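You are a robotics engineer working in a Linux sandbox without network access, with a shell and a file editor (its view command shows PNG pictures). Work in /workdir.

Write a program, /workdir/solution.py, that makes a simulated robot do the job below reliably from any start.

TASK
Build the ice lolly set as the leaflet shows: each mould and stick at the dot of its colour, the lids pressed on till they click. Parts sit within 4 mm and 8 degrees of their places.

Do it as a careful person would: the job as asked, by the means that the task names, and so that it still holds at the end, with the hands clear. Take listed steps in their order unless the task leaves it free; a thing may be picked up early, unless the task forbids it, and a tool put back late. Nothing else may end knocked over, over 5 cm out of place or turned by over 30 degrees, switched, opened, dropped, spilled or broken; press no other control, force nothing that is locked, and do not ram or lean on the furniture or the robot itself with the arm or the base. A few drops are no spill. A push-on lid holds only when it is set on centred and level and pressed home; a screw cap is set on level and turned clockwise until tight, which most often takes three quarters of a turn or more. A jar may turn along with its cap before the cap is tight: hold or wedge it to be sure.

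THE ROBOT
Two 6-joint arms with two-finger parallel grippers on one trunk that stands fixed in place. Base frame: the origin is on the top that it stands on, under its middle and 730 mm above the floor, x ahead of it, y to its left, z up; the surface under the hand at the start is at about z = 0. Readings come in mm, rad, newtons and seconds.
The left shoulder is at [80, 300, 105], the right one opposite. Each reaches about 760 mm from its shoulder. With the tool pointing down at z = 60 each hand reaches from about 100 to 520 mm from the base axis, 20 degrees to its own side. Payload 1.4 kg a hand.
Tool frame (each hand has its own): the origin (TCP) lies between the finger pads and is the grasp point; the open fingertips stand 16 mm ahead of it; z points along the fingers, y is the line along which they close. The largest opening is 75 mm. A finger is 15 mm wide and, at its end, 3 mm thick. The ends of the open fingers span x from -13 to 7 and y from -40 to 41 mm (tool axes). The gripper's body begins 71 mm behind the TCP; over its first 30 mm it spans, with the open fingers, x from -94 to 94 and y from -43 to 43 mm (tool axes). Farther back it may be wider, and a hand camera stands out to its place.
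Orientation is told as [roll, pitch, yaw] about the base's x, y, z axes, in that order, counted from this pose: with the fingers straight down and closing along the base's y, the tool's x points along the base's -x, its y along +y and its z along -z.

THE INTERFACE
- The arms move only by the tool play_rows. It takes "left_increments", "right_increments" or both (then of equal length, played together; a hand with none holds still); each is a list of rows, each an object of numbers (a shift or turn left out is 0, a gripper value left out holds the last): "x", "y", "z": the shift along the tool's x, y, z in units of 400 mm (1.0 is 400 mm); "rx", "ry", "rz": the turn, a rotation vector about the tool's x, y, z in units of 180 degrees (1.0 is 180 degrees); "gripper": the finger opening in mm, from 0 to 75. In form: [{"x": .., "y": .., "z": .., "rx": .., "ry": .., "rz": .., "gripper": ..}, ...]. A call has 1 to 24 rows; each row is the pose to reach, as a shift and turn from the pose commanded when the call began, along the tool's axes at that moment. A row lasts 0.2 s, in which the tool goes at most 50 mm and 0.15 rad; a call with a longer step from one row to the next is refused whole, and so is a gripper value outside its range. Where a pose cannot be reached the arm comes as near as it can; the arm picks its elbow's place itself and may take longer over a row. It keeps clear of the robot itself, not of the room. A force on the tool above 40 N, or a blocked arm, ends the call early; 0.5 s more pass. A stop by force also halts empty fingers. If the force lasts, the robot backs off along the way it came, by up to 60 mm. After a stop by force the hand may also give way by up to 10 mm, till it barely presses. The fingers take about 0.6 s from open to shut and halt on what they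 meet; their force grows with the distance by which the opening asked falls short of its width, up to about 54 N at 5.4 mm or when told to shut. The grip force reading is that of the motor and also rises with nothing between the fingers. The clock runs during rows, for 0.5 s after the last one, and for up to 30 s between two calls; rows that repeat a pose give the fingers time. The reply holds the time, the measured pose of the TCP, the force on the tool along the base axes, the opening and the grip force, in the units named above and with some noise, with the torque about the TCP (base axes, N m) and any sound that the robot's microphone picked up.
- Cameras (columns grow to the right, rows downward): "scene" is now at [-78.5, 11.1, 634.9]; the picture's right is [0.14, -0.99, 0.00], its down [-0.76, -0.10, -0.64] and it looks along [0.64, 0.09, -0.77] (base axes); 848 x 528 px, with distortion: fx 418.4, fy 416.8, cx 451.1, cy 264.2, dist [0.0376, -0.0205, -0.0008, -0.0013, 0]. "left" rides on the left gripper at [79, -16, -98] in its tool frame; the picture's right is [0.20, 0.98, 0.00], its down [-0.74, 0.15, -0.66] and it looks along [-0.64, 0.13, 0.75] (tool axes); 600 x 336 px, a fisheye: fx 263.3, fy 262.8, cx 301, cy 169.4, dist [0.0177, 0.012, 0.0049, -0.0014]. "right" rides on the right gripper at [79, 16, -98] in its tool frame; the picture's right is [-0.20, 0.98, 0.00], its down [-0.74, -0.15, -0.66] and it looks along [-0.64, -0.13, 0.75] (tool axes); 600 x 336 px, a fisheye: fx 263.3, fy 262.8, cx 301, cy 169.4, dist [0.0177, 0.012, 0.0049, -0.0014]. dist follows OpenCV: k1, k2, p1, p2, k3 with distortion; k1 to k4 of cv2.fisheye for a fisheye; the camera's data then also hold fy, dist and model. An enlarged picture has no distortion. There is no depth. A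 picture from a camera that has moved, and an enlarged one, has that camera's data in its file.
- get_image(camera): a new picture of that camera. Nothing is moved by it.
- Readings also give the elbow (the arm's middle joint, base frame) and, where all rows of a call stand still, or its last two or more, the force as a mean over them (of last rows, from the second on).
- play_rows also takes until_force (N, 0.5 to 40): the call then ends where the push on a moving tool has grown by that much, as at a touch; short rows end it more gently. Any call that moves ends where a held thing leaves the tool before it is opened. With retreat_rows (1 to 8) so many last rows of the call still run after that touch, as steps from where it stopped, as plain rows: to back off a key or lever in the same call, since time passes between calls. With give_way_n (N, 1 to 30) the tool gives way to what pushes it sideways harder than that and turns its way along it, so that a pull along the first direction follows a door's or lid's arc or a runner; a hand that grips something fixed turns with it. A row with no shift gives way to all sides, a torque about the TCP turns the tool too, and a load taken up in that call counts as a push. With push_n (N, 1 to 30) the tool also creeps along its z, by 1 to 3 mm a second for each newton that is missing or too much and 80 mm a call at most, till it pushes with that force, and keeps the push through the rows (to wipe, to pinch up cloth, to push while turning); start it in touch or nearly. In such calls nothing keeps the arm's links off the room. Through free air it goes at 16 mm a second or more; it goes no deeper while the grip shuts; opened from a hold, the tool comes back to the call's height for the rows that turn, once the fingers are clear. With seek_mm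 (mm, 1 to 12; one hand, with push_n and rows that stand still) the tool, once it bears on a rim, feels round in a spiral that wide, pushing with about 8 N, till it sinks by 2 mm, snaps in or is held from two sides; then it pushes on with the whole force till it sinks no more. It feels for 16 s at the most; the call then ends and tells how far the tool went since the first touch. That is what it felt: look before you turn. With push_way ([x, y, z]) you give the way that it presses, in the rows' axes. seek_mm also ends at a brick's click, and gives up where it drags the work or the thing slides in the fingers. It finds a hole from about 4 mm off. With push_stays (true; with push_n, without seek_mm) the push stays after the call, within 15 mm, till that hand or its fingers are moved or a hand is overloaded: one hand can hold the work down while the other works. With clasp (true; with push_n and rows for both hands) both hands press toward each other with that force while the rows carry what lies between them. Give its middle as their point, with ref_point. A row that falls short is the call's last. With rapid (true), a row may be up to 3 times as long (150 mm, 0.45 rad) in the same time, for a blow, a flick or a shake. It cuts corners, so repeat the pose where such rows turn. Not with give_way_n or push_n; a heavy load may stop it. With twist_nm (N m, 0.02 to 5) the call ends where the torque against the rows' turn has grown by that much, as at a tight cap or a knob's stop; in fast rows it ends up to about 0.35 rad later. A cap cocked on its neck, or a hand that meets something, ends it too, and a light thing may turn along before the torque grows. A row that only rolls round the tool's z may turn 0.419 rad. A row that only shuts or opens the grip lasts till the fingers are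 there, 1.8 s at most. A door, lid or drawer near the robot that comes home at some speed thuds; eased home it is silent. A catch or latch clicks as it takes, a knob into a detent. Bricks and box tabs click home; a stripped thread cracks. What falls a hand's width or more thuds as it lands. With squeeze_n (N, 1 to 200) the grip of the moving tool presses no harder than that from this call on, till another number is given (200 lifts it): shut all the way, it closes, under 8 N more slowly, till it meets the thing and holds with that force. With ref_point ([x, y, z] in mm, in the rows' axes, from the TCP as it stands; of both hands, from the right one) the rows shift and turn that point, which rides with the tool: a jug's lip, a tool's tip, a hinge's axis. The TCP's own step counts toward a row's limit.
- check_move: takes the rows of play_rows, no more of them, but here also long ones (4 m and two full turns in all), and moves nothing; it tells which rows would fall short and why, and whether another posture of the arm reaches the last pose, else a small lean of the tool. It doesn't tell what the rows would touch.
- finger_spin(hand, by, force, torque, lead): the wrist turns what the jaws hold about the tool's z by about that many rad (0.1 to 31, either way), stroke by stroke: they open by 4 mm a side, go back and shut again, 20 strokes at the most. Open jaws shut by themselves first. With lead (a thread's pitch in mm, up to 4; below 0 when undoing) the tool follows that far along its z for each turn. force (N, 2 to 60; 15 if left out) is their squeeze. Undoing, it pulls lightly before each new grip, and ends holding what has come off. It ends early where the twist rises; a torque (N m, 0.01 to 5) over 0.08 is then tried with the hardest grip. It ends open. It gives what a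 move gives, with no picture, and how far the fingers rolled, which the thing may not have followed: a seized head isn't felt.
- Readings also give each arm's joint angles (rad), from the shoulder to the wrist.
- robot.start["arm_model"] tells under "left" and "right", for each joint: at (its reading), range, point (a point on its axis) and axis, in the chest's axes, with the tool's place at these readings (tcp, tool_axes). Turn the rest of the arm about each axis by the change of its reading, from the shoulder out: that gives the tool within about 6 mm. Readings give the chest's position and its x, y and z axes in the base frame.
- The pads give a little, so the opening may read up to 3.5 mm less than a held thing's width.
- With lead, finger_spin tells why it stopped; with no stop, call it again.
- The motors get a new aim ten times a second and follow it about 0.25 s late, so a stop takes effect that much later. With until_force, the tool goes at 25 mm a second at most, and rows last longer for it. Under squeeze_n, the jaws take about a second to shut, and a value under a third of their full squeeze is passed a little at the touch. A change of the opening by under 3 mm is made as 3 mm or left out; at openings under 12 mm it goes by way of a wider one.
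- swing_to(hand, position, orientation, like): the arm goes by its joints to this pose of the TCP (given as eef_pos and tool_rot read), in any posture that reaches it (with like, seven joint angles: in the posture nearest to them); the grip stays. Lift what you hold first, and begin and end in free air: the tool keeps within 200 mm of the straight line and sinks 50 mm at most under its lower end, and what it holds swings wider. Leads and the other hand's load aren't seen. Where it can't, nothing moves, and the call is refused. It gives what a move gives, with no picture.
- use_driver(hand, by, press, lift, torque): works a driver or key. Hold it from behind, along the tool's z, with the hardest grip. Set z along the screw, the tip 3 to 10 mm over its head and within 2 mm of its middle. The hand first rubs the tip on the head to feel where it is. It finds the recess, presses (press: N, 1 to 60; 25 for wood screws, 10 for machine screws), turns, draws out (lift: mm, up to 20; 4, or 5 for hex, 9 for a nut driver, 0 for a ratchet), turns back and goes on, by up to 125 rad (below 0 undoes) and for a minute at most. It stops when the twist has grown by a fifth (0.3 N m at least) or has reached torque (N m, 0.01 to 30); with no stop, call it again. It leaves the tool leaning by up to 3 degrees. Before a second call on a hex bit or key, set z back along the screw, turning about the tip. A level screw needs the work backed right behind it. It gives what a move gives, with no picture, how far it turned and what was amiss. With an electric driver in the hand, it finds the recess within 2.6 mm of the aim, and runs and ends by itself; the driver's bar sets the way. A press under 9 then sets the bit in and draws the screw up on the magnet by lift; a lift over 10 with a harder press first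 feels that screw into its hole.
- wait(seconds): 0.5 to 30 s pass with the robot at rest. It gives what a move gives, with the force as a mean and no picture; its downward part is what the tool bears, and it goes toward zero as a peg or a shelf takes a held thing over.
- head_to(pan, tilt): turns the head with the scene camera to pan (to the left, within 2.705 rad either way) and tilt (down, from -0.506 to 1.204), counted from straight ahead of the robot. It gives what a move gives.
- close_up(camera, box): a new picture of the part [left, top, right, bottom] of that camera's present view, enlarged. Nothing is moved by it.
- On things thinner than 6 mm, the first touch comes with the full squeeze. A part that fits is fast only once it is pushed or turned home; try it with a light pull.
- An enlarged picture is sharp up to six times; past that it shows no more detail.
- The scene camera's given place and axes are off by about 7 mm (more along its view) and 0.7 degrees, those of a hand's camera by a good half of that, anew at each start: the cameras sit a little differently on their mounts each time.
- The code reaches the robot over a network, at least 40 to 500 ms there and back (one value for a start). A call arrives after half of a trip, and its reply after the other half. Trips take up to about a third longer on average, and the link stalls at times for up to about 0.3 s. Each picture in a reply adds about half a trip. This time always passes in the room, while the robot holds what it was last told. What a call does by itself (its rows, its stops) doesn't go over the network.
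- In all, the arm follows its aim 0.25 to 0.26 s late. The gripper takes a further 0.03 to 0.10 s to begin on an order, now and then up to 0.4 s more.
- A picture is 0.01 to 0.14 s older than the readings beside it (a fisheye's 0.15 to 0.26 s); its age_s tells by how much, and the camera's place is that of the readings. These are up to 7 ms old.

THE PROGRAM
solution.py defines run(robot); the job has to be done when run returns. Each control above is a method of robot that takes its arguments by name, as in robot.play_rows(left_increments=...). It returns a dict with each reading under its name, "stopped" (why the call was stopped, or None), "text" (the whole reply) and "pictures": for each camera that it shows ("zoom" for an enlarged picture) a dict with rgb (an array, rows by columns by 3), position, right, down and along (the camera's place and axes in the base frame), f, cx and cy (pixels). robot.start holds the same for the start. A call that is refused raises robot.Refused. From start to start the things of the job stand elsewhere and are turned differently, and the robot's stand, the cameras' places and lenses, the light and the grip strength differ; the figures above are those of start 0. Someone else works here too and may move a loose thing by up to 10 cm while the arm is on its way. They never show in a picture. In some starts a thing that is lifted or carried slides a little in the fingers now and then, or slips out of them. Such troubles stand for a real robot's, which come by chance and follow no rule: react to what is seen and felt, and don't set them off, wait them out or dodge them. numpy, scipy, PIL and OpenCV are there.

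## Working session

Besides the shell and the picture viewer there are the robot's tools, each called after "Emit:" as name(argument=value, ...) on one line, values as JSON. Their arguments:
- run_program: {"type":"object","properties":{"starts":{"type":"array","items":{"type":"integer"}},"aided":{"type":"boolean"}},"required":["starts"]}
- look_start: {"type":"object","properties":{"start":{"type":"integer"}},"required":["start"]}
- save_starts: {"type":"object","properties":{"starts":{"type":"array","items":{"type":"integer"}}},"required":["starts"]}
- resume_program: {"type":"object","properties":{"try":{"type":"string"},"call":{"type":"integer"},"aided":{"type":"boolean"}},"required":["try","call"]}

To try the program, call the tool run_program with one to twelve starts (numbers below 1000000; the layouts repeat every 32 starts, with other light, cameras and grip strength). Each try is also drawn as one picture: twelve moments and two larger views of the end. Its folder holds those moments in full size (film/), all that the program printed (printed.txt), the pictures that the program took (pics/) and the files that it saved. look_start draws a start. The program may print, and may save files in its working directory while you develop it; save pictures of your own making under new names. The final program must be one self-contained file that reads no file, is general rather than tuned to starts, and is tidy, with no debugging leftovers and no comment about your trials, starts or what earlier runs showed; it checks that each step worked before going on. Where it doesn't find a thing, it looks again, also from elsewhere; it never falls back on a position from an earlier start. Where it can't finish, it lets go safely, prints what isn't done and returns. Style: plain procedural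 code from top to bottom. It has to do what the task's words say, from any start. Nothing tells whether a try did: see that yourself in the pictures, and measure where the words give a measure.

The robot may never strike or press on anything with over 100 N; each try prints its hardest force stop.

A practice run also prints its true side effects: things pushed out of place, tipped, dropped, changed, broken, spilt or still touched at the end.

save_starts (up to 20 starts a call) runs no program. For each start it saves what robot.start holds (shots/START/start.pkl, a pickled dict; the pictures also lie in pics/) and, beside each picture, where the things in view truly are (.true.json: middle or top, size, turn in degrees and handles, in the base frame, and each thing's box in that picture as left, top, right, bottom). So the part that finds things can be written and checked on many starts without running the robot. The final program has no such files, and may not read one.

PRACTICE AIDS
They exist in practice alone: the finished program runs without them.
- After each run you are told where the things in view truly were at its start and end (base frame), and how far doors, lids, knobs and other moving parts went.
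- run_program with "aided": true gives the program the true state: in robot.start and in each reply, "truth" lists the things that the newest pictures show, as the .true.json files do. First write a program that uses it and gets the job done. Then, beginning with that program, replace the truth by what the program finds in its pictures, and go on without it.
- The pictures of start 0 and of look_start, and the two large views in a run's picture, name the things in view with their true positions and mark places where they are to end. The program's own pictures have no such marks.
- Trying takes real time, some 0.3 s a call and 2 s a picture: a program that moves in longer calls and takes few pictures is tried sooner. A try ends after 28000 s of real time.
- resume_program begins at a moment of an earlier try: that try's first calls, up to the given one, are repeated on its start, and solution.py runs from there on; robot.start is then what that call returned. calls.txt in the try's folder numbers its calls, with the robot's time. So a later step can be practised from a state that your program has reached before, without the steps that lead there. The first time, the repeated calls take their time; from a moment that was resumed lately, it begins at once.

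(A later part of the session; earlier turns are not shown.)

```bash
cd /workdir; cat src/p5*.py
```

```text
# ---------------------------------------------------------------- finding things

WANTED = ({"blue": ["deck", "frame", "frame"]} | {colour: ["mould", "stick"] for colour in LOLLIES}
          | {"pink": ["filler"], "white": ["lid"] * 5})


def everything(job):
    return job.fixtures + [job.base] + job.parts


def outlines(view, item):
    """The convex pieces of the item's silhouette."""
    lumps = [carry(inv(view.T) @ item.T, lump) for lump in item.shape.lumps]
    return [cv2.convexHull(project(view, lump).astype(np.float32))[:, 0] for lump in lumps if lump[:, 2].min() > 10]


def painted(pieces, size, scale=1.0, corner=0):
    canvas = np.zeros(size, np.uint8)
    for piece in pieces:
        cv2.fillConvexPoly(canvas, np.int32(16 * np.clip((piece + 0.5) * scale - 0.5 - corner, -9999, 9999)), 1, shift=4)
    return canvas


def covered(view, things, size, scale=1.0):
    return painted([piece for item in things for piece in outlines(view, item)], size, scale)


def evidence(view, colour, known, place, grain=1.6):
    """A map with pixels of about grain mm: 1 where the colour shows and no known thing explains it,
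    -1 where it does not show, 0 where something may hide it. Also the map's scale."""
    scale = min(1.0, 1 / (grain * pixels_per_mm(view, place)))
    image = cv2.resize(view.image, None, fx=scale, fy=scale, interpolation=cv2.INTER_AREA)
    own = likeness(image, colour)
    if colour == "white":
        window = np.ones((int(45 * scale * pixels_per_mm(view, place)) | 1,) * 2)
        own = np.clip((own - np.maximum(cv2.morphologyEx(own, cv2.MORPH_OPEN, window), 0.4)) / 0.25, 0, 1)
    hidden = covered(view, [item for item in known if item.colour] + view.robot, own.shape, scale)
    alike = [item for item in known if item.colour == colour] + view.robot * (colour == "white")
    explained = cv2.dilate(covered(view, alike, own.shape, scale), np.ones((3, 3)))
    other = np.max([likeness(image, name) for name in COLOURS if name != colour], 0)
    against = (1 - own) * (1 - np.maximum(0.9 * hidden, 0.6 * other))
    return ((own - against) * (1 - explained)).astype(np.float32), scale


def blobs(view, mask, height, least, most=np.inf):
    """The mask's patches of a fitting area (mm2), the largest first: each as its middle and corners at this height."""
    _, _, stats, middles = cv2.connectedComponentsWithStats(mask.astype(np.uint8))
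    found = []
    for (left, top, width, rows, area), middle in zip(stats[1:], middles[1:]):
        if area >= 4:
            points = at_height(view, np.vstack([middle, (left, top) + np.mgrid[:2, :2].reshape(2, 4).T * (width, rows)]), height)
            found.append((area / pixels_per_mm(view, points[0]) ** 2, points))
    return [points for area, points in sorted(found, key=lambda pair: -pair[0]) if least < area < most]


def dots_in(view):
    return [(colour, points[0]) for colour in LOLLIES
            for points in blobs(view, likeness(view.image, colour) > 0.4, PLATE, 12, 260)]


def row_of_dots(view):
    """The colours and places of five dots in an even row, or None."""
    spots = dots_in(view)
    places = np.array([place for _, place in spots]).reshape(-1, 3)
    rows = []
    for first, last in zip(*np.nonzero(np.abs(norm(places[:, None] - places, axis=2) - 160) < 35)):
        gaps = norm(np.linspace(places[first], places[last], 5)[:, None] - places, axis=2)
        colours = [spots[k][0] for k in gaps.argmin(1)]
        if len(set(colours)) == 5 and gaps.min(1).max() < 5:
            rows.append((gaps.min(1).max(), colours, places[gaps.argmin(1)]))
    return min(rows, key=lambda row: row[0])[1:] if rows else None


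def base_under(places):
    """The pose of the base whose dots, from the first seat to the last, lie at these places."""
    T = pose(places.mean(0), Z * heading(places[-1] - places[0]))
    return T @ pose((-np.mean(SEATS), -DOT_ROW, -PLATE))


def dots_on(base, colours):
    return [thing("dot", colour, base.T @ pose((x, DOT_ROW, PLATE + 0.1))) for colour, x in zip(colours, SEATS)]


def base_by_dots(job, view):
    """The pose of the base by three or more of its dots, or None."""
    spots = [(job.dots.index(colour), place) for colour, place in dots_in(view)]
    trials = []
    for a, first in spots:
        for b, last in spots:
            if b - a >= 2 and abs(norm(last - first) / (SEATS[b] - SEATS[a]) - 1) < 0.25:
                row = first + np.outer(np.arange(5) - a, last - first) / (b - a)
                found = {k for k, place in spots if norm(row[k] - place) < 4}
                trials += [(len(found) - norm(row[2] - middle_of(job.base)) / 150, row)] * (len(found) >= 3)
    return base_under(max(trials, key=lambda trial: trial[0])[1]) if trials else None


def find_base(job):
    """Finds the base and the order of its dots; as it lies level on the table, it puts the scene camera right."""
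    wide = wide_view(job, "scene")
    job.scene_T = wide.T
    found = row_of_dots(wide)
    if found is None:
        return False
    view = close_view(job, "scene", carry(base_under(found[1]), square(0, 345, 170, (-20, DOT_ROW))))
    told, trials = view.T, []
    for way in (1, -1):
        base, view.T = thing("base", "white", base_under(found[1][::way])), told
        marks = dots_on(base, found[0][::way])
        fit([view], [base] + marks, [freedom([base] + marks, base.T, spread(20, 0.01, 0.002, 3)),
                                     freedom([view], told, spread(5, 6, 0.5, 0.5))], [], (3, 2, 1.5, 1, 0.7, 0.4, 0.3))
        trials.append((base.support, found[0][::way], base, view.T))
    _, job.dots, job.base, job.scene_T = max(trials, key=lambda trial: trial[0])
    job.scene_fix = job.scene_T @ inv(told) @ job.scene_fix
    return job.base.match > 0.4


def find_room(job, view):
    """The walls and the leaflet, from the line along which the table's wood ends."""
    hue, saturation, _ = np.moveaxis(cv2.cvtColor(view.image, cv2.COLOR_RGB2HSV), -1, 0)
    wood = ((np.abs(hue - 25) < 22) & (saturation > 0.24)).astype(np.uint8)
    wood = cv2.morphologyEx(wood, cv2.MORPH_OPEN, np.ones((9, 5)))
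    columns = np.flatnonzero(wood.any(0))
    rows = wood.argmax(0)[columns]
    free = covered(view, view.robot, wood.shape)[rows, columns] == 0
    feet = at_height(view, np.c_[columns, rows - 0.5][free], 0)
    feet = rest = feet[norm(feet, axis=1) < 1100]
    ways = spin(Z, np.arange(-120, 120, 0.25) * DEG)[:, :3, 0]
    while len(rest) > 40:
        votes = np.array([np.bincount((np.clip(rest @ way, 0, 1200) / 3).astype(int), minlength=401) for way in ways])
        votes = (votes[:, 1:] + votes[:, :-1])[:, 100:]
        k, step = np.unravel_index(votes.argmax(), votes.shape)
        if votes.max() < 30:
            break
        beyond = rest @ ways[k] - 3 * (step + 101)
        line, rest = rest[np.abs(beyond) <= 3.01], rest[np.abs(beyond) > 12]
        T = pose(line.mean(0), Z * heading(ways[k]))
        if (carry(inv(T), feet)[:, 0] > 60).sum() < 25:
            job.room.append(thing("wall", T=T))
        else:
            middle = np.percentile(carry(inv(T), line)[:, 1], (3, 97)).mean()
            leaflet = thing("leaflet", "white", T @ pose(Y * middle, Y * 30 * DEG))
            fit([view], [leaflet], [freedom([leaflet], T, (2, 30, 1, 0.003, 0.1, 0.01))], [], (4, 2), (25, 15, 8))
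            if leaflet.match > 0.3:
                job.fixtures.append(leaflet)


def bring_down(view, item, level):
    """Slides the item along the camera's line of sight till it stands at this level."""
    ray = unit(middle_of(item) - view.T[:3, 3])
    item.T = pose(ray * (level - corners_of(item)[:, 2].min()) / min(ray[2], -0.3)) @ item.T


def level_under(job, item):
    """The height of the table, or of the tray, under the item."""
    for tray in job.fixtures:
        off = carry(inv(tray.T), middle_of(item)) - tray.shape.middle
        if tray.kind.endswith("tray") and (np.abs(off) < tray.shape.half)[:2].all():
            return tray.T[2, 3] if tray.kind.startswith(item.kind) else TRAY
    return 0


def put_on_its_level(job, view, item):
    for _ in range(2):
        level = level_under(job, item)
        if abs(corners_of(item)[:, 2].min() - level) < 25:
            bring_down(view, item, level)


def find_trays(job, view):
    """Each tray lies where the things that it holds show it to be."""
    sticks = [item for item in job.parts if item.kind == "stick" and item.T[2, 2] > 0.95]
    for stick in sticks:
        bring_down(view, stick, TRAY)
    feet, trials = np.array([middle_of(stick) for stick in sticks]), []
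    for a, b in np.ndindex(len(feet), len(feet)):
        for k in range(-2, 3) if feet[b, 0] - feet[a, 0] > 80 else ():
            T = pose((*feet[a, :2], TRAY), Z * heading(feet[b] - feet[a])) @ pose(X * HOLDER_PITCH * k)
            holders = carry(T, np.outer(np.arange(-2, 3) * HOLDER_PITCH, X))
            trials.append((np.minimum(norm((holders[:, None] - feet)[..., :2], axis=2).min(1), 10).sum(), T))
    if trials:
        job.fixtures.append(thing("stick tray", T=min(trials, key=lambda trial: trial[0])[1]))
    for deck in job.parts:
        if deck.kind == "deck":
            bring_down(view, deck, RAILS)
            job.fixtures.append(thing("deck tray", T=pose((*middle_of(deck)[:2], RAILS), Z * heading(deck.T[:3, 0]))))
    for item in job.parts:
        put_on_its_level(job, view, item)


def resting(kind, colour, rest, yaw, place):
    """A thing that rests this way on a level face, its middle above this place."""
    item = thing(kind, colour, spin(Z, yaw) @ rest)
    item.T = pose(place - (*middle_of(item)[:2], corners_of(item)[:, 2].min())) @ item.T
    item.sunk = KINDS[kind].sunk if rest is UPRIGHT else -1
    return item


def guesses(view, colour, kinds, known, place, floor):
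    """Things of these kinds that might rest near the place, each where its silhouette explains most."""
    weights, scale = evidence(view, colour, known, place)
    weights = np.pad(weights, 30)
    found = []
    for kind in kinds:
        for rest in KINDS[kind].rests:
            trials = []
            for yaw in np.linspace(0, 2 * np.pi, 96 if kind == "deck" else 24, endpoint=False):
                item = resting(kind, colour, rest, yaw, Z * floor)
                height = middle_of(item)[2]
                item.T = pose(at_height(view, pixels(view, place), height) - Z * height) @ item.T
                pieces = outlines(view, item)
                if not pieces:
                    continue
                corner = np.floor(np.vstack(pieces).min(0) * scale) - 1
                size = np.int32(np.vstack(pieces).max(0) * scale - corner)[::-1] + 2
                if (size > weights.shape).any():
                    continue
                scores = cv2.matchTemplate(weights, np.float32(painted(pieces, size, scale, corner)), cv2.TM_CCORR)
                _, score, _, best = cv2.minMaxLoc(scores)
                moved = pixels(view, middle_of(item)) + (best - corner - 30) / scale
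                item.T = pose(at_height(view, moved, height) - middle_of(item)) @ item.T
                trials.append((score, item))
            trials.sort(key=lambda trial: -trial[0])
            for score, item in trials:
                if not any(alike_poses(kind, item.T, other.T, 12, 25 * DEG) for _, other in found if other.kind == kind):
                    found.append((score, item))
    found.sort(key=lambda trial: -trial[0])
    return [item for score, item in found[:8] if score > max(0.7 * found[0][0], 25)]


def alike_poses(kind, A, B, distance, angle):
    """Whether a thing of this kind would look much the same at both poses."""
    middle, same = SHAPES[kind].middle, np.array(KINDS[kind].same)
    cosine = (np.einsum("ab,kab->k", (inv(B) @ A)[:3, :3], same[:, :3, :3]).max() - 1) / 2
    return norm(carry(A, middle) - carry(B, middle)) < distance and cosine > np.cos(angle)


def upright_frame(item):
    return pose(middle_of(item))


def identify(job, view, colour, kinds, place):
    """The thing of one of these kinds that the view shows near the place, or None."""
    known = everything(job)
    for floor, tilt in ((5, 3), (5, 15), (60, 15)):
        trials = guesses(view, colour, kinds, known, place, floor)
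        for item in trials:
            fit([view], [item], [freedom([item], upright_frame(item), spread(15, 8 + tilt, tilt, 12))], known,
                (2, 1.2, 0.7, 0.4), (8, 5, 3))
        best = max(trials, key=lambda item: item.support, default=None)
        if best is None or (best.match > 0.65 and best.seen > 1.8 * best.shape.radius):
            return best
    return None


def missing(job, colour):
    kinds = list(WANTED[colour])
    for item in job.parts:
        if item.colour == colour:
            kinds.remove(item.kind)
    return kinds


def on_table(job, place):
    """Whether the place is within the arms' reach and this side of the walls and the leaflet."""
    solid = [item for item in job.room + job.fixtures if item.kind in ("wall", "leaflet")]
    return norm(np.abs(place[:2]) - (60, 300)) < 750 and clearance(np.r_[place, 0][None], solid) > -25


def survey(job, camera):
    """Looks for the parts that are not yet known."""
    wide, zooms = wide_view(job, camera), []
    middle = at_height(wide, np.array(wide.image.shape[1::-1]) / 2, 0)
    for colour in list(WANTED) * 2:
        tried = []
        while missing(job, colour):
            weights, _ = evidence(wide, colour, everything(job), middle, grain=0.01)
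            patches = [points for points in blobs(wide, weights > 0.3, 25, 90, 30000) if on_table(job, points[0])
                       and all(norm(points[0] - place) > 10 for place in tried)]
            if not patches or len(tried) > 5:
                break
            place = patches[0][0]
            around = patches[0][1:] + 22 * unit(patches[0][1:] - place)
            view = next((zoom for zoom in zooms if in_picture(zoom, pixels(zoom, around)).all()), None)
            if view is None:
                view = close_view(job, camera, around)
                zooms.append(view)
            item = identify(job, view, colour, sorted(set(missing(job, colour))), place)
            if item is None:
                tried.append(place)
            else:
                put_on_its_level(job, view, item)
                job.parts.append(item)
```

```bash
cd /workdir; cat src/p6*.py src/p7*.py
```

```text
# ---------------------------------------------------------------- keeping clear

def balls_of(item):
    """The balls (x, y, z, radius) that fill a thing; it may have many poses."""
    balls = item.shape.balls
    places = balls[:, :3] @ np.swapaxes(item.T[..., :3, :3], -1, -2) + item.T[..., None, :3, 3]
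    return np.concatenate([places, np.broadcast_to(balls[:, 3:], places.shape[:-1] + (1,))], -1)


def arm_balls(arm, angles, opening, loaded=False):
    links = arm.fix @ link_poses(angles, arm.hand)
    parts = arm_parts(arm, links, opening)[:5]
    if loaded:
        parts.append(thing(arm.held.kind, T=links[..., 6, :, :] @ arm.grasp))
    return np.concatenate([balls_of(part) for part in parts], -2)


def clearance(balls, things, most=40.0):
    """For each set of balls, how near it comes to any of the things."""
    flat = balls.reshape(-1, 4).astype(np.float32)
    gaps = np.full(len(flat), most, np.float32)
    for item in things:
        M = inv(item.T).astype(np.float32)
        local = flat[:, :3] @ M[:3, :3].T + M[:3, 3]
        outside = np.abs(local - np.float32(item.shape.middle)) - np.float32(item.shape.half)
        near = np.flatnonzero(np.maximum(np.maximum(outside[:, 0], outside[:, 1]), outside[:, 2]) - flat[:, 3] < gaps)
        local, least = local[near].T, gaps[near] + flat[near, 3]
        for middle, half in zip(np.float32(item.shape.box_middles), np.float32(item.shape.box_halves)):
            outside = np.abs(local - middle[:, None]) - half[:, None]
            least = np.minimum(least, norm(np.maximum(outside, 0), axis=0) + np.minimum(outside.max(0), 0))
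        gaps[near] = least - flat[near, 3]
    return gaps.reshape(balls.shape[:-1]).min(-1)


def other_arm(job, arm):
    return job.arms["left" if arm.hand == "right" else "right"]


def obstacles(job, but=None):
    return job.room + [item for item in everything(job) if item is not but]


# ---------------------------------------------------------------- moving

class Stuck(Exception):
    """A step did not work."""


LAG = np.array([0.8, 1.8, 1.5, 1.3, 1.3, 1.3]) * DEG      # the most that a command may lead its joint
PARKED = np.array([0, -0.6, 1.25, 1.45, 0, 0])


def take_in(job, reply):
    for hand, arm in job.arms.items():
        note_tool(arm, read_tool(reply, hand))
        arm.opening = reply[hand + "_opening"]
    job.clicks += "click" in reply["text"]


def play(job, arm, commands, opening=None, **options):
    """Takes the motors through these angles, a row for each."""
    for first in range(0, len(commands), 24):
        part = np.array(commands[first:first + 24])
        steps = inv(tool_pose(arm.command, arm.hand)) @ tool_pose(part, arm.hand)
        rows = [dict(zip(("x", "y", "z", "rx", "ry", "rz"), np.r_[step[:3, 3] / 400, turn_of(step) / np.pi].tolist()))
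                for step in steps]
        if opening is not None:
            rows[0]["gripper"] = float(np.clip(opening, 0, 75))
        reply = job.robot.play_rows(**{arm.hand + "_increments": rows}, **options)
        take_in(job, reply)
        arm.command = arm.q if reply["stopped"] else part[-1]
        if reply["stopped"]:
            raise Stuck(f"the {arm.hand} arm was stopped: {reply['stopped']}")


def between(arm, corners, step):
    """Postures from corner to corner, so close that the tool goes about step mm from one to the next."""
    way = [corners[0]]
    for a, b in zip(corners, corners[1:]):
        tools = tool_pose(np.linspace(a, b, 7), arm.hand)
        length = 6 * (np.array([gap_between(A, B) for A, B in zip(tools, tools[1:])]) * (1, 280)).max()
        way += list(np.linspace(a, b, int(max(length, 150 * np.abs(b - a).max()) / step) + 2)[1:])
    return np.array(way)


def route(job, arm, goal, opening):
    """Postures from the present one to the goal that keep clear of everything, and their clearances."""
    things = obstacles(job, arm.held) + parts_now(other_arm(job, arm))
    up = -np.eye(6)[1]
    vias = [[]] + [[arm.angles + a * up, goal + b * up] for a, b in ((0.1, 0.1), (0.22, 0.22), (0.4, 0.4), (0.6, 0.6))]
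    for _ in range(60):
        lifts, shake = job.random.uniform(0, 0.5, (2, 1)), job.random.normal(0, (0.15, 0.05, 0.15, 0.2, 0.2, 0.2), (2, 6))
        vias.append(list(np.array([arm.angles, goal]) + lifts * up + shake * job.random.uniform(0.2, 1.5)))
    trials = []
    for via in vias:
        way = between(arm, [arm.angles] + [np.clip(q, JOINT_LOW + 0.08, JOINT_HIGH - 0.08) for q in via] + [goal], 11)
        gaps = clearance(arm_balls(arm, way, opening, arm.held is not None), things, 80) - arm.doubt
        gone = 2.0 * np.arange(len(way))
        wanted = np.minimum(22, np.minimum(gaps[0] + gone, gaps[-1] + gone[::-1]) - 2)
        trials.append(((wanted - gaps).max(), way, gaps))
        if trials[-1][0] <= 0:
            break
    _, way, gaps = min(trials, key=lambda trial: trial[0])
    if gaps.min() < min(6, gaps[0] - 1.5, gaps[-1] - 1.5):
        raise Stuck(f"the {arm.hand} arm has no free way")
    return way, gaps


def travel(job, arm, goal, opening=None):
    """Goes to a posture through free air, slowly where it comes near to things."""
    arm.fix = arm.stand
    way, gaps = route(job, arm, goal, max(arm.opening, opening or 0))
    kept = [k for k in range(1, len(way)) if k % 3 == 0 or gaps[max(k - 2, 0):k + 3].min() < 25 or k >= len(way) - 2]
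    play(job, arm, [motor_angles(arm, way[k]) for k in kept], opening)
    check_hold(arm)


def park(job, arm):
    if np.abs(arm.angles - PARKED).max() > 0.15:
        travel(job, arm, PARKED)


def reach(job, arm, T, step=10):
    """Goes straight to a pose nearby; the command keeps the lead that the joints' friction needs."""
    distance, angle = gap_between(arm.T, T)
    count = int(max(distance / step, angle / 0.06)) + 1
    way = link_angles(arm, np.array([blend(arm.T, T, (k + 1) / count) for k in range(count)]))
    lead = np.clip(arm.command - arm.q, -LAG, LAG) - arm.trail
    commands = np.array([motor_angles(arm, angles) + lead for angles in way])
    if joint_room(commands).min() < -0.06:
        raise Stuck(f"the {arm.hand} arm cannot reach that far")
    commands = np.clip(commands, JOINT_LOW, JOINT_HIGH)
    play(job, arm, [*between(arm, [arm.command, commands[0]], 30)[1:], *commands[1:]])


def settle(job, arm, T, within=0.7, tries=4):
    """Reaches till the fingers, or the foot of what they hold, are there. Gives what is left to go."""
    point = np.zeros(3) if arm.held is None else arm.grasp[:3, 3]
    for _ in range(tries):
        reach(job, arm, T)
        left = carry(T, point) - carry(arm.T, point)
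        if norm(left * (1, 1, 0.4)) < within and gap_between(arm.T, T)[1] < within * DEG:
            break
    return left


def set_fingers(job, arm, opening, squeeze=200):
    play(job, arm, [arm.command] * 2, opening, squeeze_n=squeeze)


def check_hold(arm):
    if arm.held is not None and arm.opening < min(arm.width / 2, arm.width - 3):
        raise Stuck(f"the {arm.held.colour} {arm.held.kind} has left the fingers")


# ---------------------------------------------------------------- calibrating an arm

def viewpoints(job, arm, points, count):
    """Postures, unlike one another, from which the hand's camera sees most of the points past the fingers."""
    yaw, tilt, swing, across, down, far = job.random.uniform((-2.4, -0.4, -0.5, -0.6, -0.45, 170),
                                                             (2.4, 0.6, 0.5, 0.6, 0.4, 340), (20000, 6)).T
    tools = spin(Z, yaw) @ spin(Y, -tilt) @ spin(X, swing) @ FINGERS_DOWN
    cameras = tools @ arm.mount @ spin(Y, across) @ spin(X, -down)
    tools[:, :3, 3] = points.mean(0) - cameras[:, :3, 3] - far[:, None] * cameras[:, :3, 2]
    angles = link_angles(arm, tools)
    view = wide_view(job, arm.hand)
    uv = project(view, (inv(tools @ arm.mount) @ np.c_[points, np.ones(len(points))].T)[:, :3].transpose(0, 2, 1))
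    fingers = cv2.dilate(covered(view, parts_now(arm)[:3], view.image.shape[:2]), np.ones((15, 15)))
    shown = in_picture(view, uv, 25) & (np.abs(uv[..., 0] - view.lens["cx"]) < 230)
    shown[shown] = fingers[tuple(np.int32(uv[shown]).T[::-1])] == 0
    angles = angles[(joint_room(angles) > 0.12) & (np.abs(angles[:, 4]) < 0.7) & (shown.mean(1) > 0.85)][:500]
    angles = angles[clearance(arm_balls(arm, angles, arm.opening), obstacles(job), 80) > 50]
    chosen = [np.median(angles, 0)] if len(angles) else []
    for _ in range(min(count, len(angles))):
        apart = norm((angles[:, None] - chosen) * (3, 2, 2, 1.5, 1.5, 1), axis=2).min(1)
        chosen.append(angles[apart.argmin() if len(chosen) == 1 else apart.argmax()])
    return chosen[1:]


def fit_arm(job, arm, sightings):
    """The joints' zeros, the camera's mount and the arm's stand that explain where its camera was seen to be."""
    doubt = np.r_[np.full(6, 0.04), spread(3, 3, 0.35, 0.35), spread(1.5, 0.5, 0.1, 0.35)]

    def misfit(x):
        arm.zero, arm.mount, arm.stand = x[:6], arm.told_mount @ pose(x[6:9], x[9:12]), nudge(job.base.T, x[12:])
        cameras = [arm.stand @ tool_pose(angles + arm.zero, arm.hand) @ arm.mount for angles, _ in sightings]
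        offs = [offset(job.base.T, seen @ inv(camera)) for (_, seen), camera in zip(sightings, cameras)]
        return np.r_[(offs / spread(0.5, 0.5, 0.25, 0.15)).ravel(), x / doubt]

    misfit(least_squares(misfit, np.zeros(18), x_scale=doubt, loss="soft_l1", f_scale=2).x)
    arm.fix = arm.stand
    note_tool(arm, tool_pose(arm.q, arm.hand))


def calibrate(job, arm):
    """Looks at the base from several sides to learn where the arm's camera and fingers truly are."""
    dots, sightings = dots_on(job.base, job.dots), []
    points = np.vstack([carry(job.base.T, square(PLATE, 270, 70))] + [dot.T[:3, 3] for dot in dots])
    set_fingers(job, arm, 15)
    for angles in viewpoints(job, arm, points, 14):
        travel(job, arm, angles)
        take_in(job, job.robot.wait(seconds=0.5))
        view = wide_view(job, arm.hand)
        seen = base_by_dots(job, view)
        if seen is None:
            continue
        view.T = job.base.T @ inv(seen) @ view.T
        fit([view], [job.base] + dots, [freedom([view], job.base.T, spread(8, 15, 3, 3))], everything(job),
            (6, 4, 3, 2, 1.5, 1, 0.7, 0.5))
        if job.base.match > 0.55:
            sightings.append((arm.angles - arm.zero, view.T))
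            fit_arm(job, arm, sightings)
            arm.doubt = max(0, 24 - 6 * len(sightings))
        if len(sightings) == 8:
            break
    if len(sightings) < 5:
        raise Stuck(f"the {arm.hand} camera does not make out the base")


# ---------------------------------------------------------------- planning

STANDOFF, SPARE = 45, 12      # how far off the fingers wait, and how much wider than a part they open
# Grips taken askew, where there is no room for a square one: the part turns into line as the fingers shut.
SKEWS = [spin(X, a * DEG) for a in (-20, 20)] + [spin(Z, a * DEG) for a in (-25, 25)]


def seated(job, kind, x=None):
    return [item for item in job.parts if item.kind == kind and item.seat is not None and x in (None, item.seat)]


def hosts_of(job, kind, x):
    return seated(job, KINDS[kind].host, x if kind in ("lid", "stick") else None)


def drawn_pose(job, kind, x):
    """Where the leaflet shows a part of this kind, x along the base."""
    return job.base.T @ pose((x, 0, KINDS[kind].level))


def seat_pose(job, kind, x):
    """As drawn, but over the mouth of what takes the part, which has some play of its own."""
    shifts = []
    for host in hosts_of(job, kind, x):
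        mouth = Z * host.shape.half[2] * (1 if host.kind == "deck" else 2)
        shifts.append(carry(host.T, mouth) - carry(drawn_pose(job, host.kind, host.seat), mouth))
    return pose(np.mean(shifts or [np.zeros(3)], 0) * (1, 1, 0)) @ drawn_pose(job, kind, x)


def grips_of(kind):
    """Ways to hold a part: the tool's poses in the part's axes, with the width and a cost for each."""
    tools, widths, costs = [], [], []
    for rank, (place, line, width) in enumerate(KINDS[kind].holds):
        for y in (line, -line):
            frame, z = pose(place), unit(np.cross(y, Z if abs(y[2]) < 0.9 else X))
            frame[:3, :3] = np.array([np.cross(y, z), y, z]).T
            for depth in (2, 6, 10):
                tools += list(frame @ spin(Y, np.arange(36) * 10 * DEG) @ pose((2, 0, -depth)))
                widths += [width] * 36
                costs += [0.6 * rank / len(KINDS[kind].holds) + 0.02 * depth] * 36
    return Record(tools=np.array(tools), widths=np.array(widths), costs=np.array(costs))


def gap_cost(gaps):
    return np.where(gaps > 0.5, 2 * np.exp(-np.maximum(gaps, 0) / 5), np.inf)


def awkwardness(arm, tools, openings, lift, things, item=None):
    """For each pose, how tight it is for the joints and among things to come down to it from lift above."""
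    ways = link_angles(arm, np.stack([raised(tools, height) for height in (0, 14, 30, lift)], 1))
    room = joint_room(ways - arm.zero).min(1)
    costs = np.where(room > 0.04, 0.08 / np.maximum(room, 0.04) + 0.3 * ways[:, 0, 4] ** 2, np.inf)
    costs[tools[:, 2, 2] > 0] = np.inf
    for opening in np.unique(openings):
        for heights in ([0], [1, 2, 3]):
            some = np.flatnonzero(np.isfinite(costs) & (openings == opening))
            balls = arm_balls(arm, ways[some][:, heights], opening)
            gaps = clearance(balls, things, 25).min(1, initial=25)
            if item is not None:
                gaps = np.minimum(gaps, 4 * clearance(balls, [item], 9).min(1, initial=9) - 2)
            costs[some] += gap_cost(gaps) / len(heights)
    return costs


def lift_for(job, item):
    """How far the item has to go up to be free."""
    balls = balls_of(thing(item.kind, T=raised(item.T, STANDOFF - 8)))
    around = [other for other in everything(job) if other is not item and other.kind != "leaflet"]
    return STANDOFF if clearance(balls, around) > 2 else max(STANDOFF, KINDS[item.kind].depth + 12)


def pick_costs(job, arm, item, grips, skew=UPRIGHT):
    spare = SPARE if skew is UPRIGHT else SPARE + 14
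    return grips.costs + awkwardness(arm, item.T @ grips.tools @ skew, np.minimum(grips.widths + spare, 75),
                                     lift_for(job, item), obstacles(job, item), item)


def seat_costs(job, arm, item, x, tools, widths):
    """For each grip, the cost of seating the part with it, and the pose of the part that is best for that."""
    goals = seat_pose(job, item.kind, x) @ KINDS[item.kind].same
    costs = np.array([awkwardness(arm, goal @ tools, widths + 9, max(STANDOFF, KINDS[item.kind].depth + 20),
                                  obstacles(job, item), thing(item.kind, T=goal)) for goal in goals])
    # With the fingers too steep or too flat, the wrist gives way under a push.
    tilts = np.arccos(np.clip(-(goals[:, None] @ tools)[..., 2, 2], -1, 1))
    costs += (6 if item.kind == "lid" else 1) * (tilts - 15 * DEG) ** 2
    return costs.min(0), goals[costs.argmin(0)]


def meeting(job, item, giver, taker, given, taken):
    """The cost and the part's pose for passing it in mid air from one grip (tool, width) to another."""
    count = 3000
    poses = (spin(Z, job.random.uniform(-np.pi, np.pi, count)) @ spin(Y, np.arccos(job.random.uniform(-1, 1, count)))
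             @ spin(Z, job.random.uniform(-np.pi, np.pi, count)))
    poses[:, :3, 3] = job.random.uniform((280, -60, 190), (420, 60, 300), (count, 3)) - poses[:, :3, :3] @ item.shape.middle
    ways = [link_angles(arm, poses[:, None] @ tool @ [UPRIGHT, pose(-Z * STANDOFF)])
            for arm, (tool, _) in ((giver, given), (taker, taken))]
    room = np.minimum(joint_room(ways[0]), joint_room(ways[1])).min(1)
    costs = np.where(room > 0.1, 0.15 / np.maximum(room, 0.1) + poses[:, 2, 3] / 400, np.inf)
    for k in np.argsort(costs)[:10]:
        if np.isfinite(costs[k]):
            balls = [arm_balls(arm, way[k], 60) for arm, way in zip((giver, taker), ways)]
            apart = [clearance(one[0], arm_parts(arm, arm.fix @ link_poses(way[k, 0], arm.hand), 60)[3:])
                     for one, arm, way in zip(balls, (taker, giver), ways[::-1])]
            if min(apart + [clearance(one, obstacles(job, item)).min() for one in balls]) > 30:
                return costs[k], poses[k]
    return np.inf, None


def best_few(costs, count):
    order = np.argsort(costs)[:count]
    return order[np.isfinite(costs[order])]


def plan_passing(job, item, grips, giver, pick, seat):
    """The best pair of grips for the giver and the other hand, given what each costs to pick and to seat."""
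    taker, firsts, seconds = other_arm(job, giver), best_few(pick, 60), best_few(seat, 60)
    pairs = []
    for first in firsts if len(seconds) else ():
        hand = hand_parts(giver, grips.tools[first], grips.widths[first] + SPARE)
        gaps = np.zeros(len(seconds))
        for width in np.unique(grips.widths[seconds]):
            some = grips.widths[seconds] == width
            parts = hand_parts(taker, grips.tools[seconds[some]], width + SPARE)
            gaps[some] = np.minimum(clearance(np.concatenate([balls_of(part) for part in parts], -2), hand),
                                    clearance(balls_of(parts[2]), hand) - 15)
        costs = pick[first] + seat[seconds] + 2 * gap_cost((gaps - 3) / 2)
        pairs += [(costs[k], first, seconds[k]) for k in best_few(costs, 3)]
    plans = []
    for cost, first, second in sorted(pairs)[:25]:
        more, T = meeting(job, item, giver, taker, *[(grips.tools[k], grips.widths[k]) for k in (first, second)])
        if T is not None:
            plans.append((cost + more, first, second, T))
        if len(plans) == 4:
            break
    return min(plans, key=lambda plan: plan[0], default=None)


def plan_for(job, item, x, passing):
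    """The cheapest way to bring the item to its seat: by one hand or, with passing, by both."""
    grips, plans = grips_of(item.kind), []
    seats = {hand: seat_costs(job, arm, item, x, grips.tools, grips.widths)[0] for hand, arm in job.arms.items()}
    for skew in [UPRIGHT] + SKEWS * passing:
        for hand, arm in job.arms.items():
            pick = pick_costs(job, arm, item, grips, skew) + (0 if skew is UPRIGHT else 2)
            pick += job.random.uniform(0, 0.5, len(pick)) * job.failures
            first = (pick + seats[hand]).argmin()
            options = [(pick[first] + seats[hand][first], first, None, None)]
            if passing:
                options.append(plan_passing(job, item, grips, arm, pick, seats[other_arm(job, arm).hand] + grips.costs))
            plans += [Record(cost=cost, item=item, x=x, arm=arm, skew=skew, meeting=T,
                             grips=[(grips.tools[k], grips.widths[k]) for k in (first, second) if k is not None])
                      for cost, first, second, T in filter(None, options)]
        if min(plan.cost for plan in plans) < 7:
            break
    return min(plans, key=lambda plan: plan.cost)


def choose(job, seats):
    """The plan for the first of the seats that is easy to fill, else for the easiest."""
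    plans = []
    for passing in (False, True):
        for kind, colour, x in seats:
            loose = [item for item in job.parts if (item.kind, item.colour, item.seat) == (kind, colour, None)]
            plans += [plan_for(job, item, x, passing) for item in loose]
            if plans and min(plan.cost for plan in plans) < (7 if passing else 4):
                return min(plans, key=lambda plan: plan.cost)
    if not any(np.isfinite(plan.cost) for plan in plans):
        raise Stuck(f"no {seats[0][0]} can be taken hold of")
    return min(plans, key=lambda plan: plan.cost)
```

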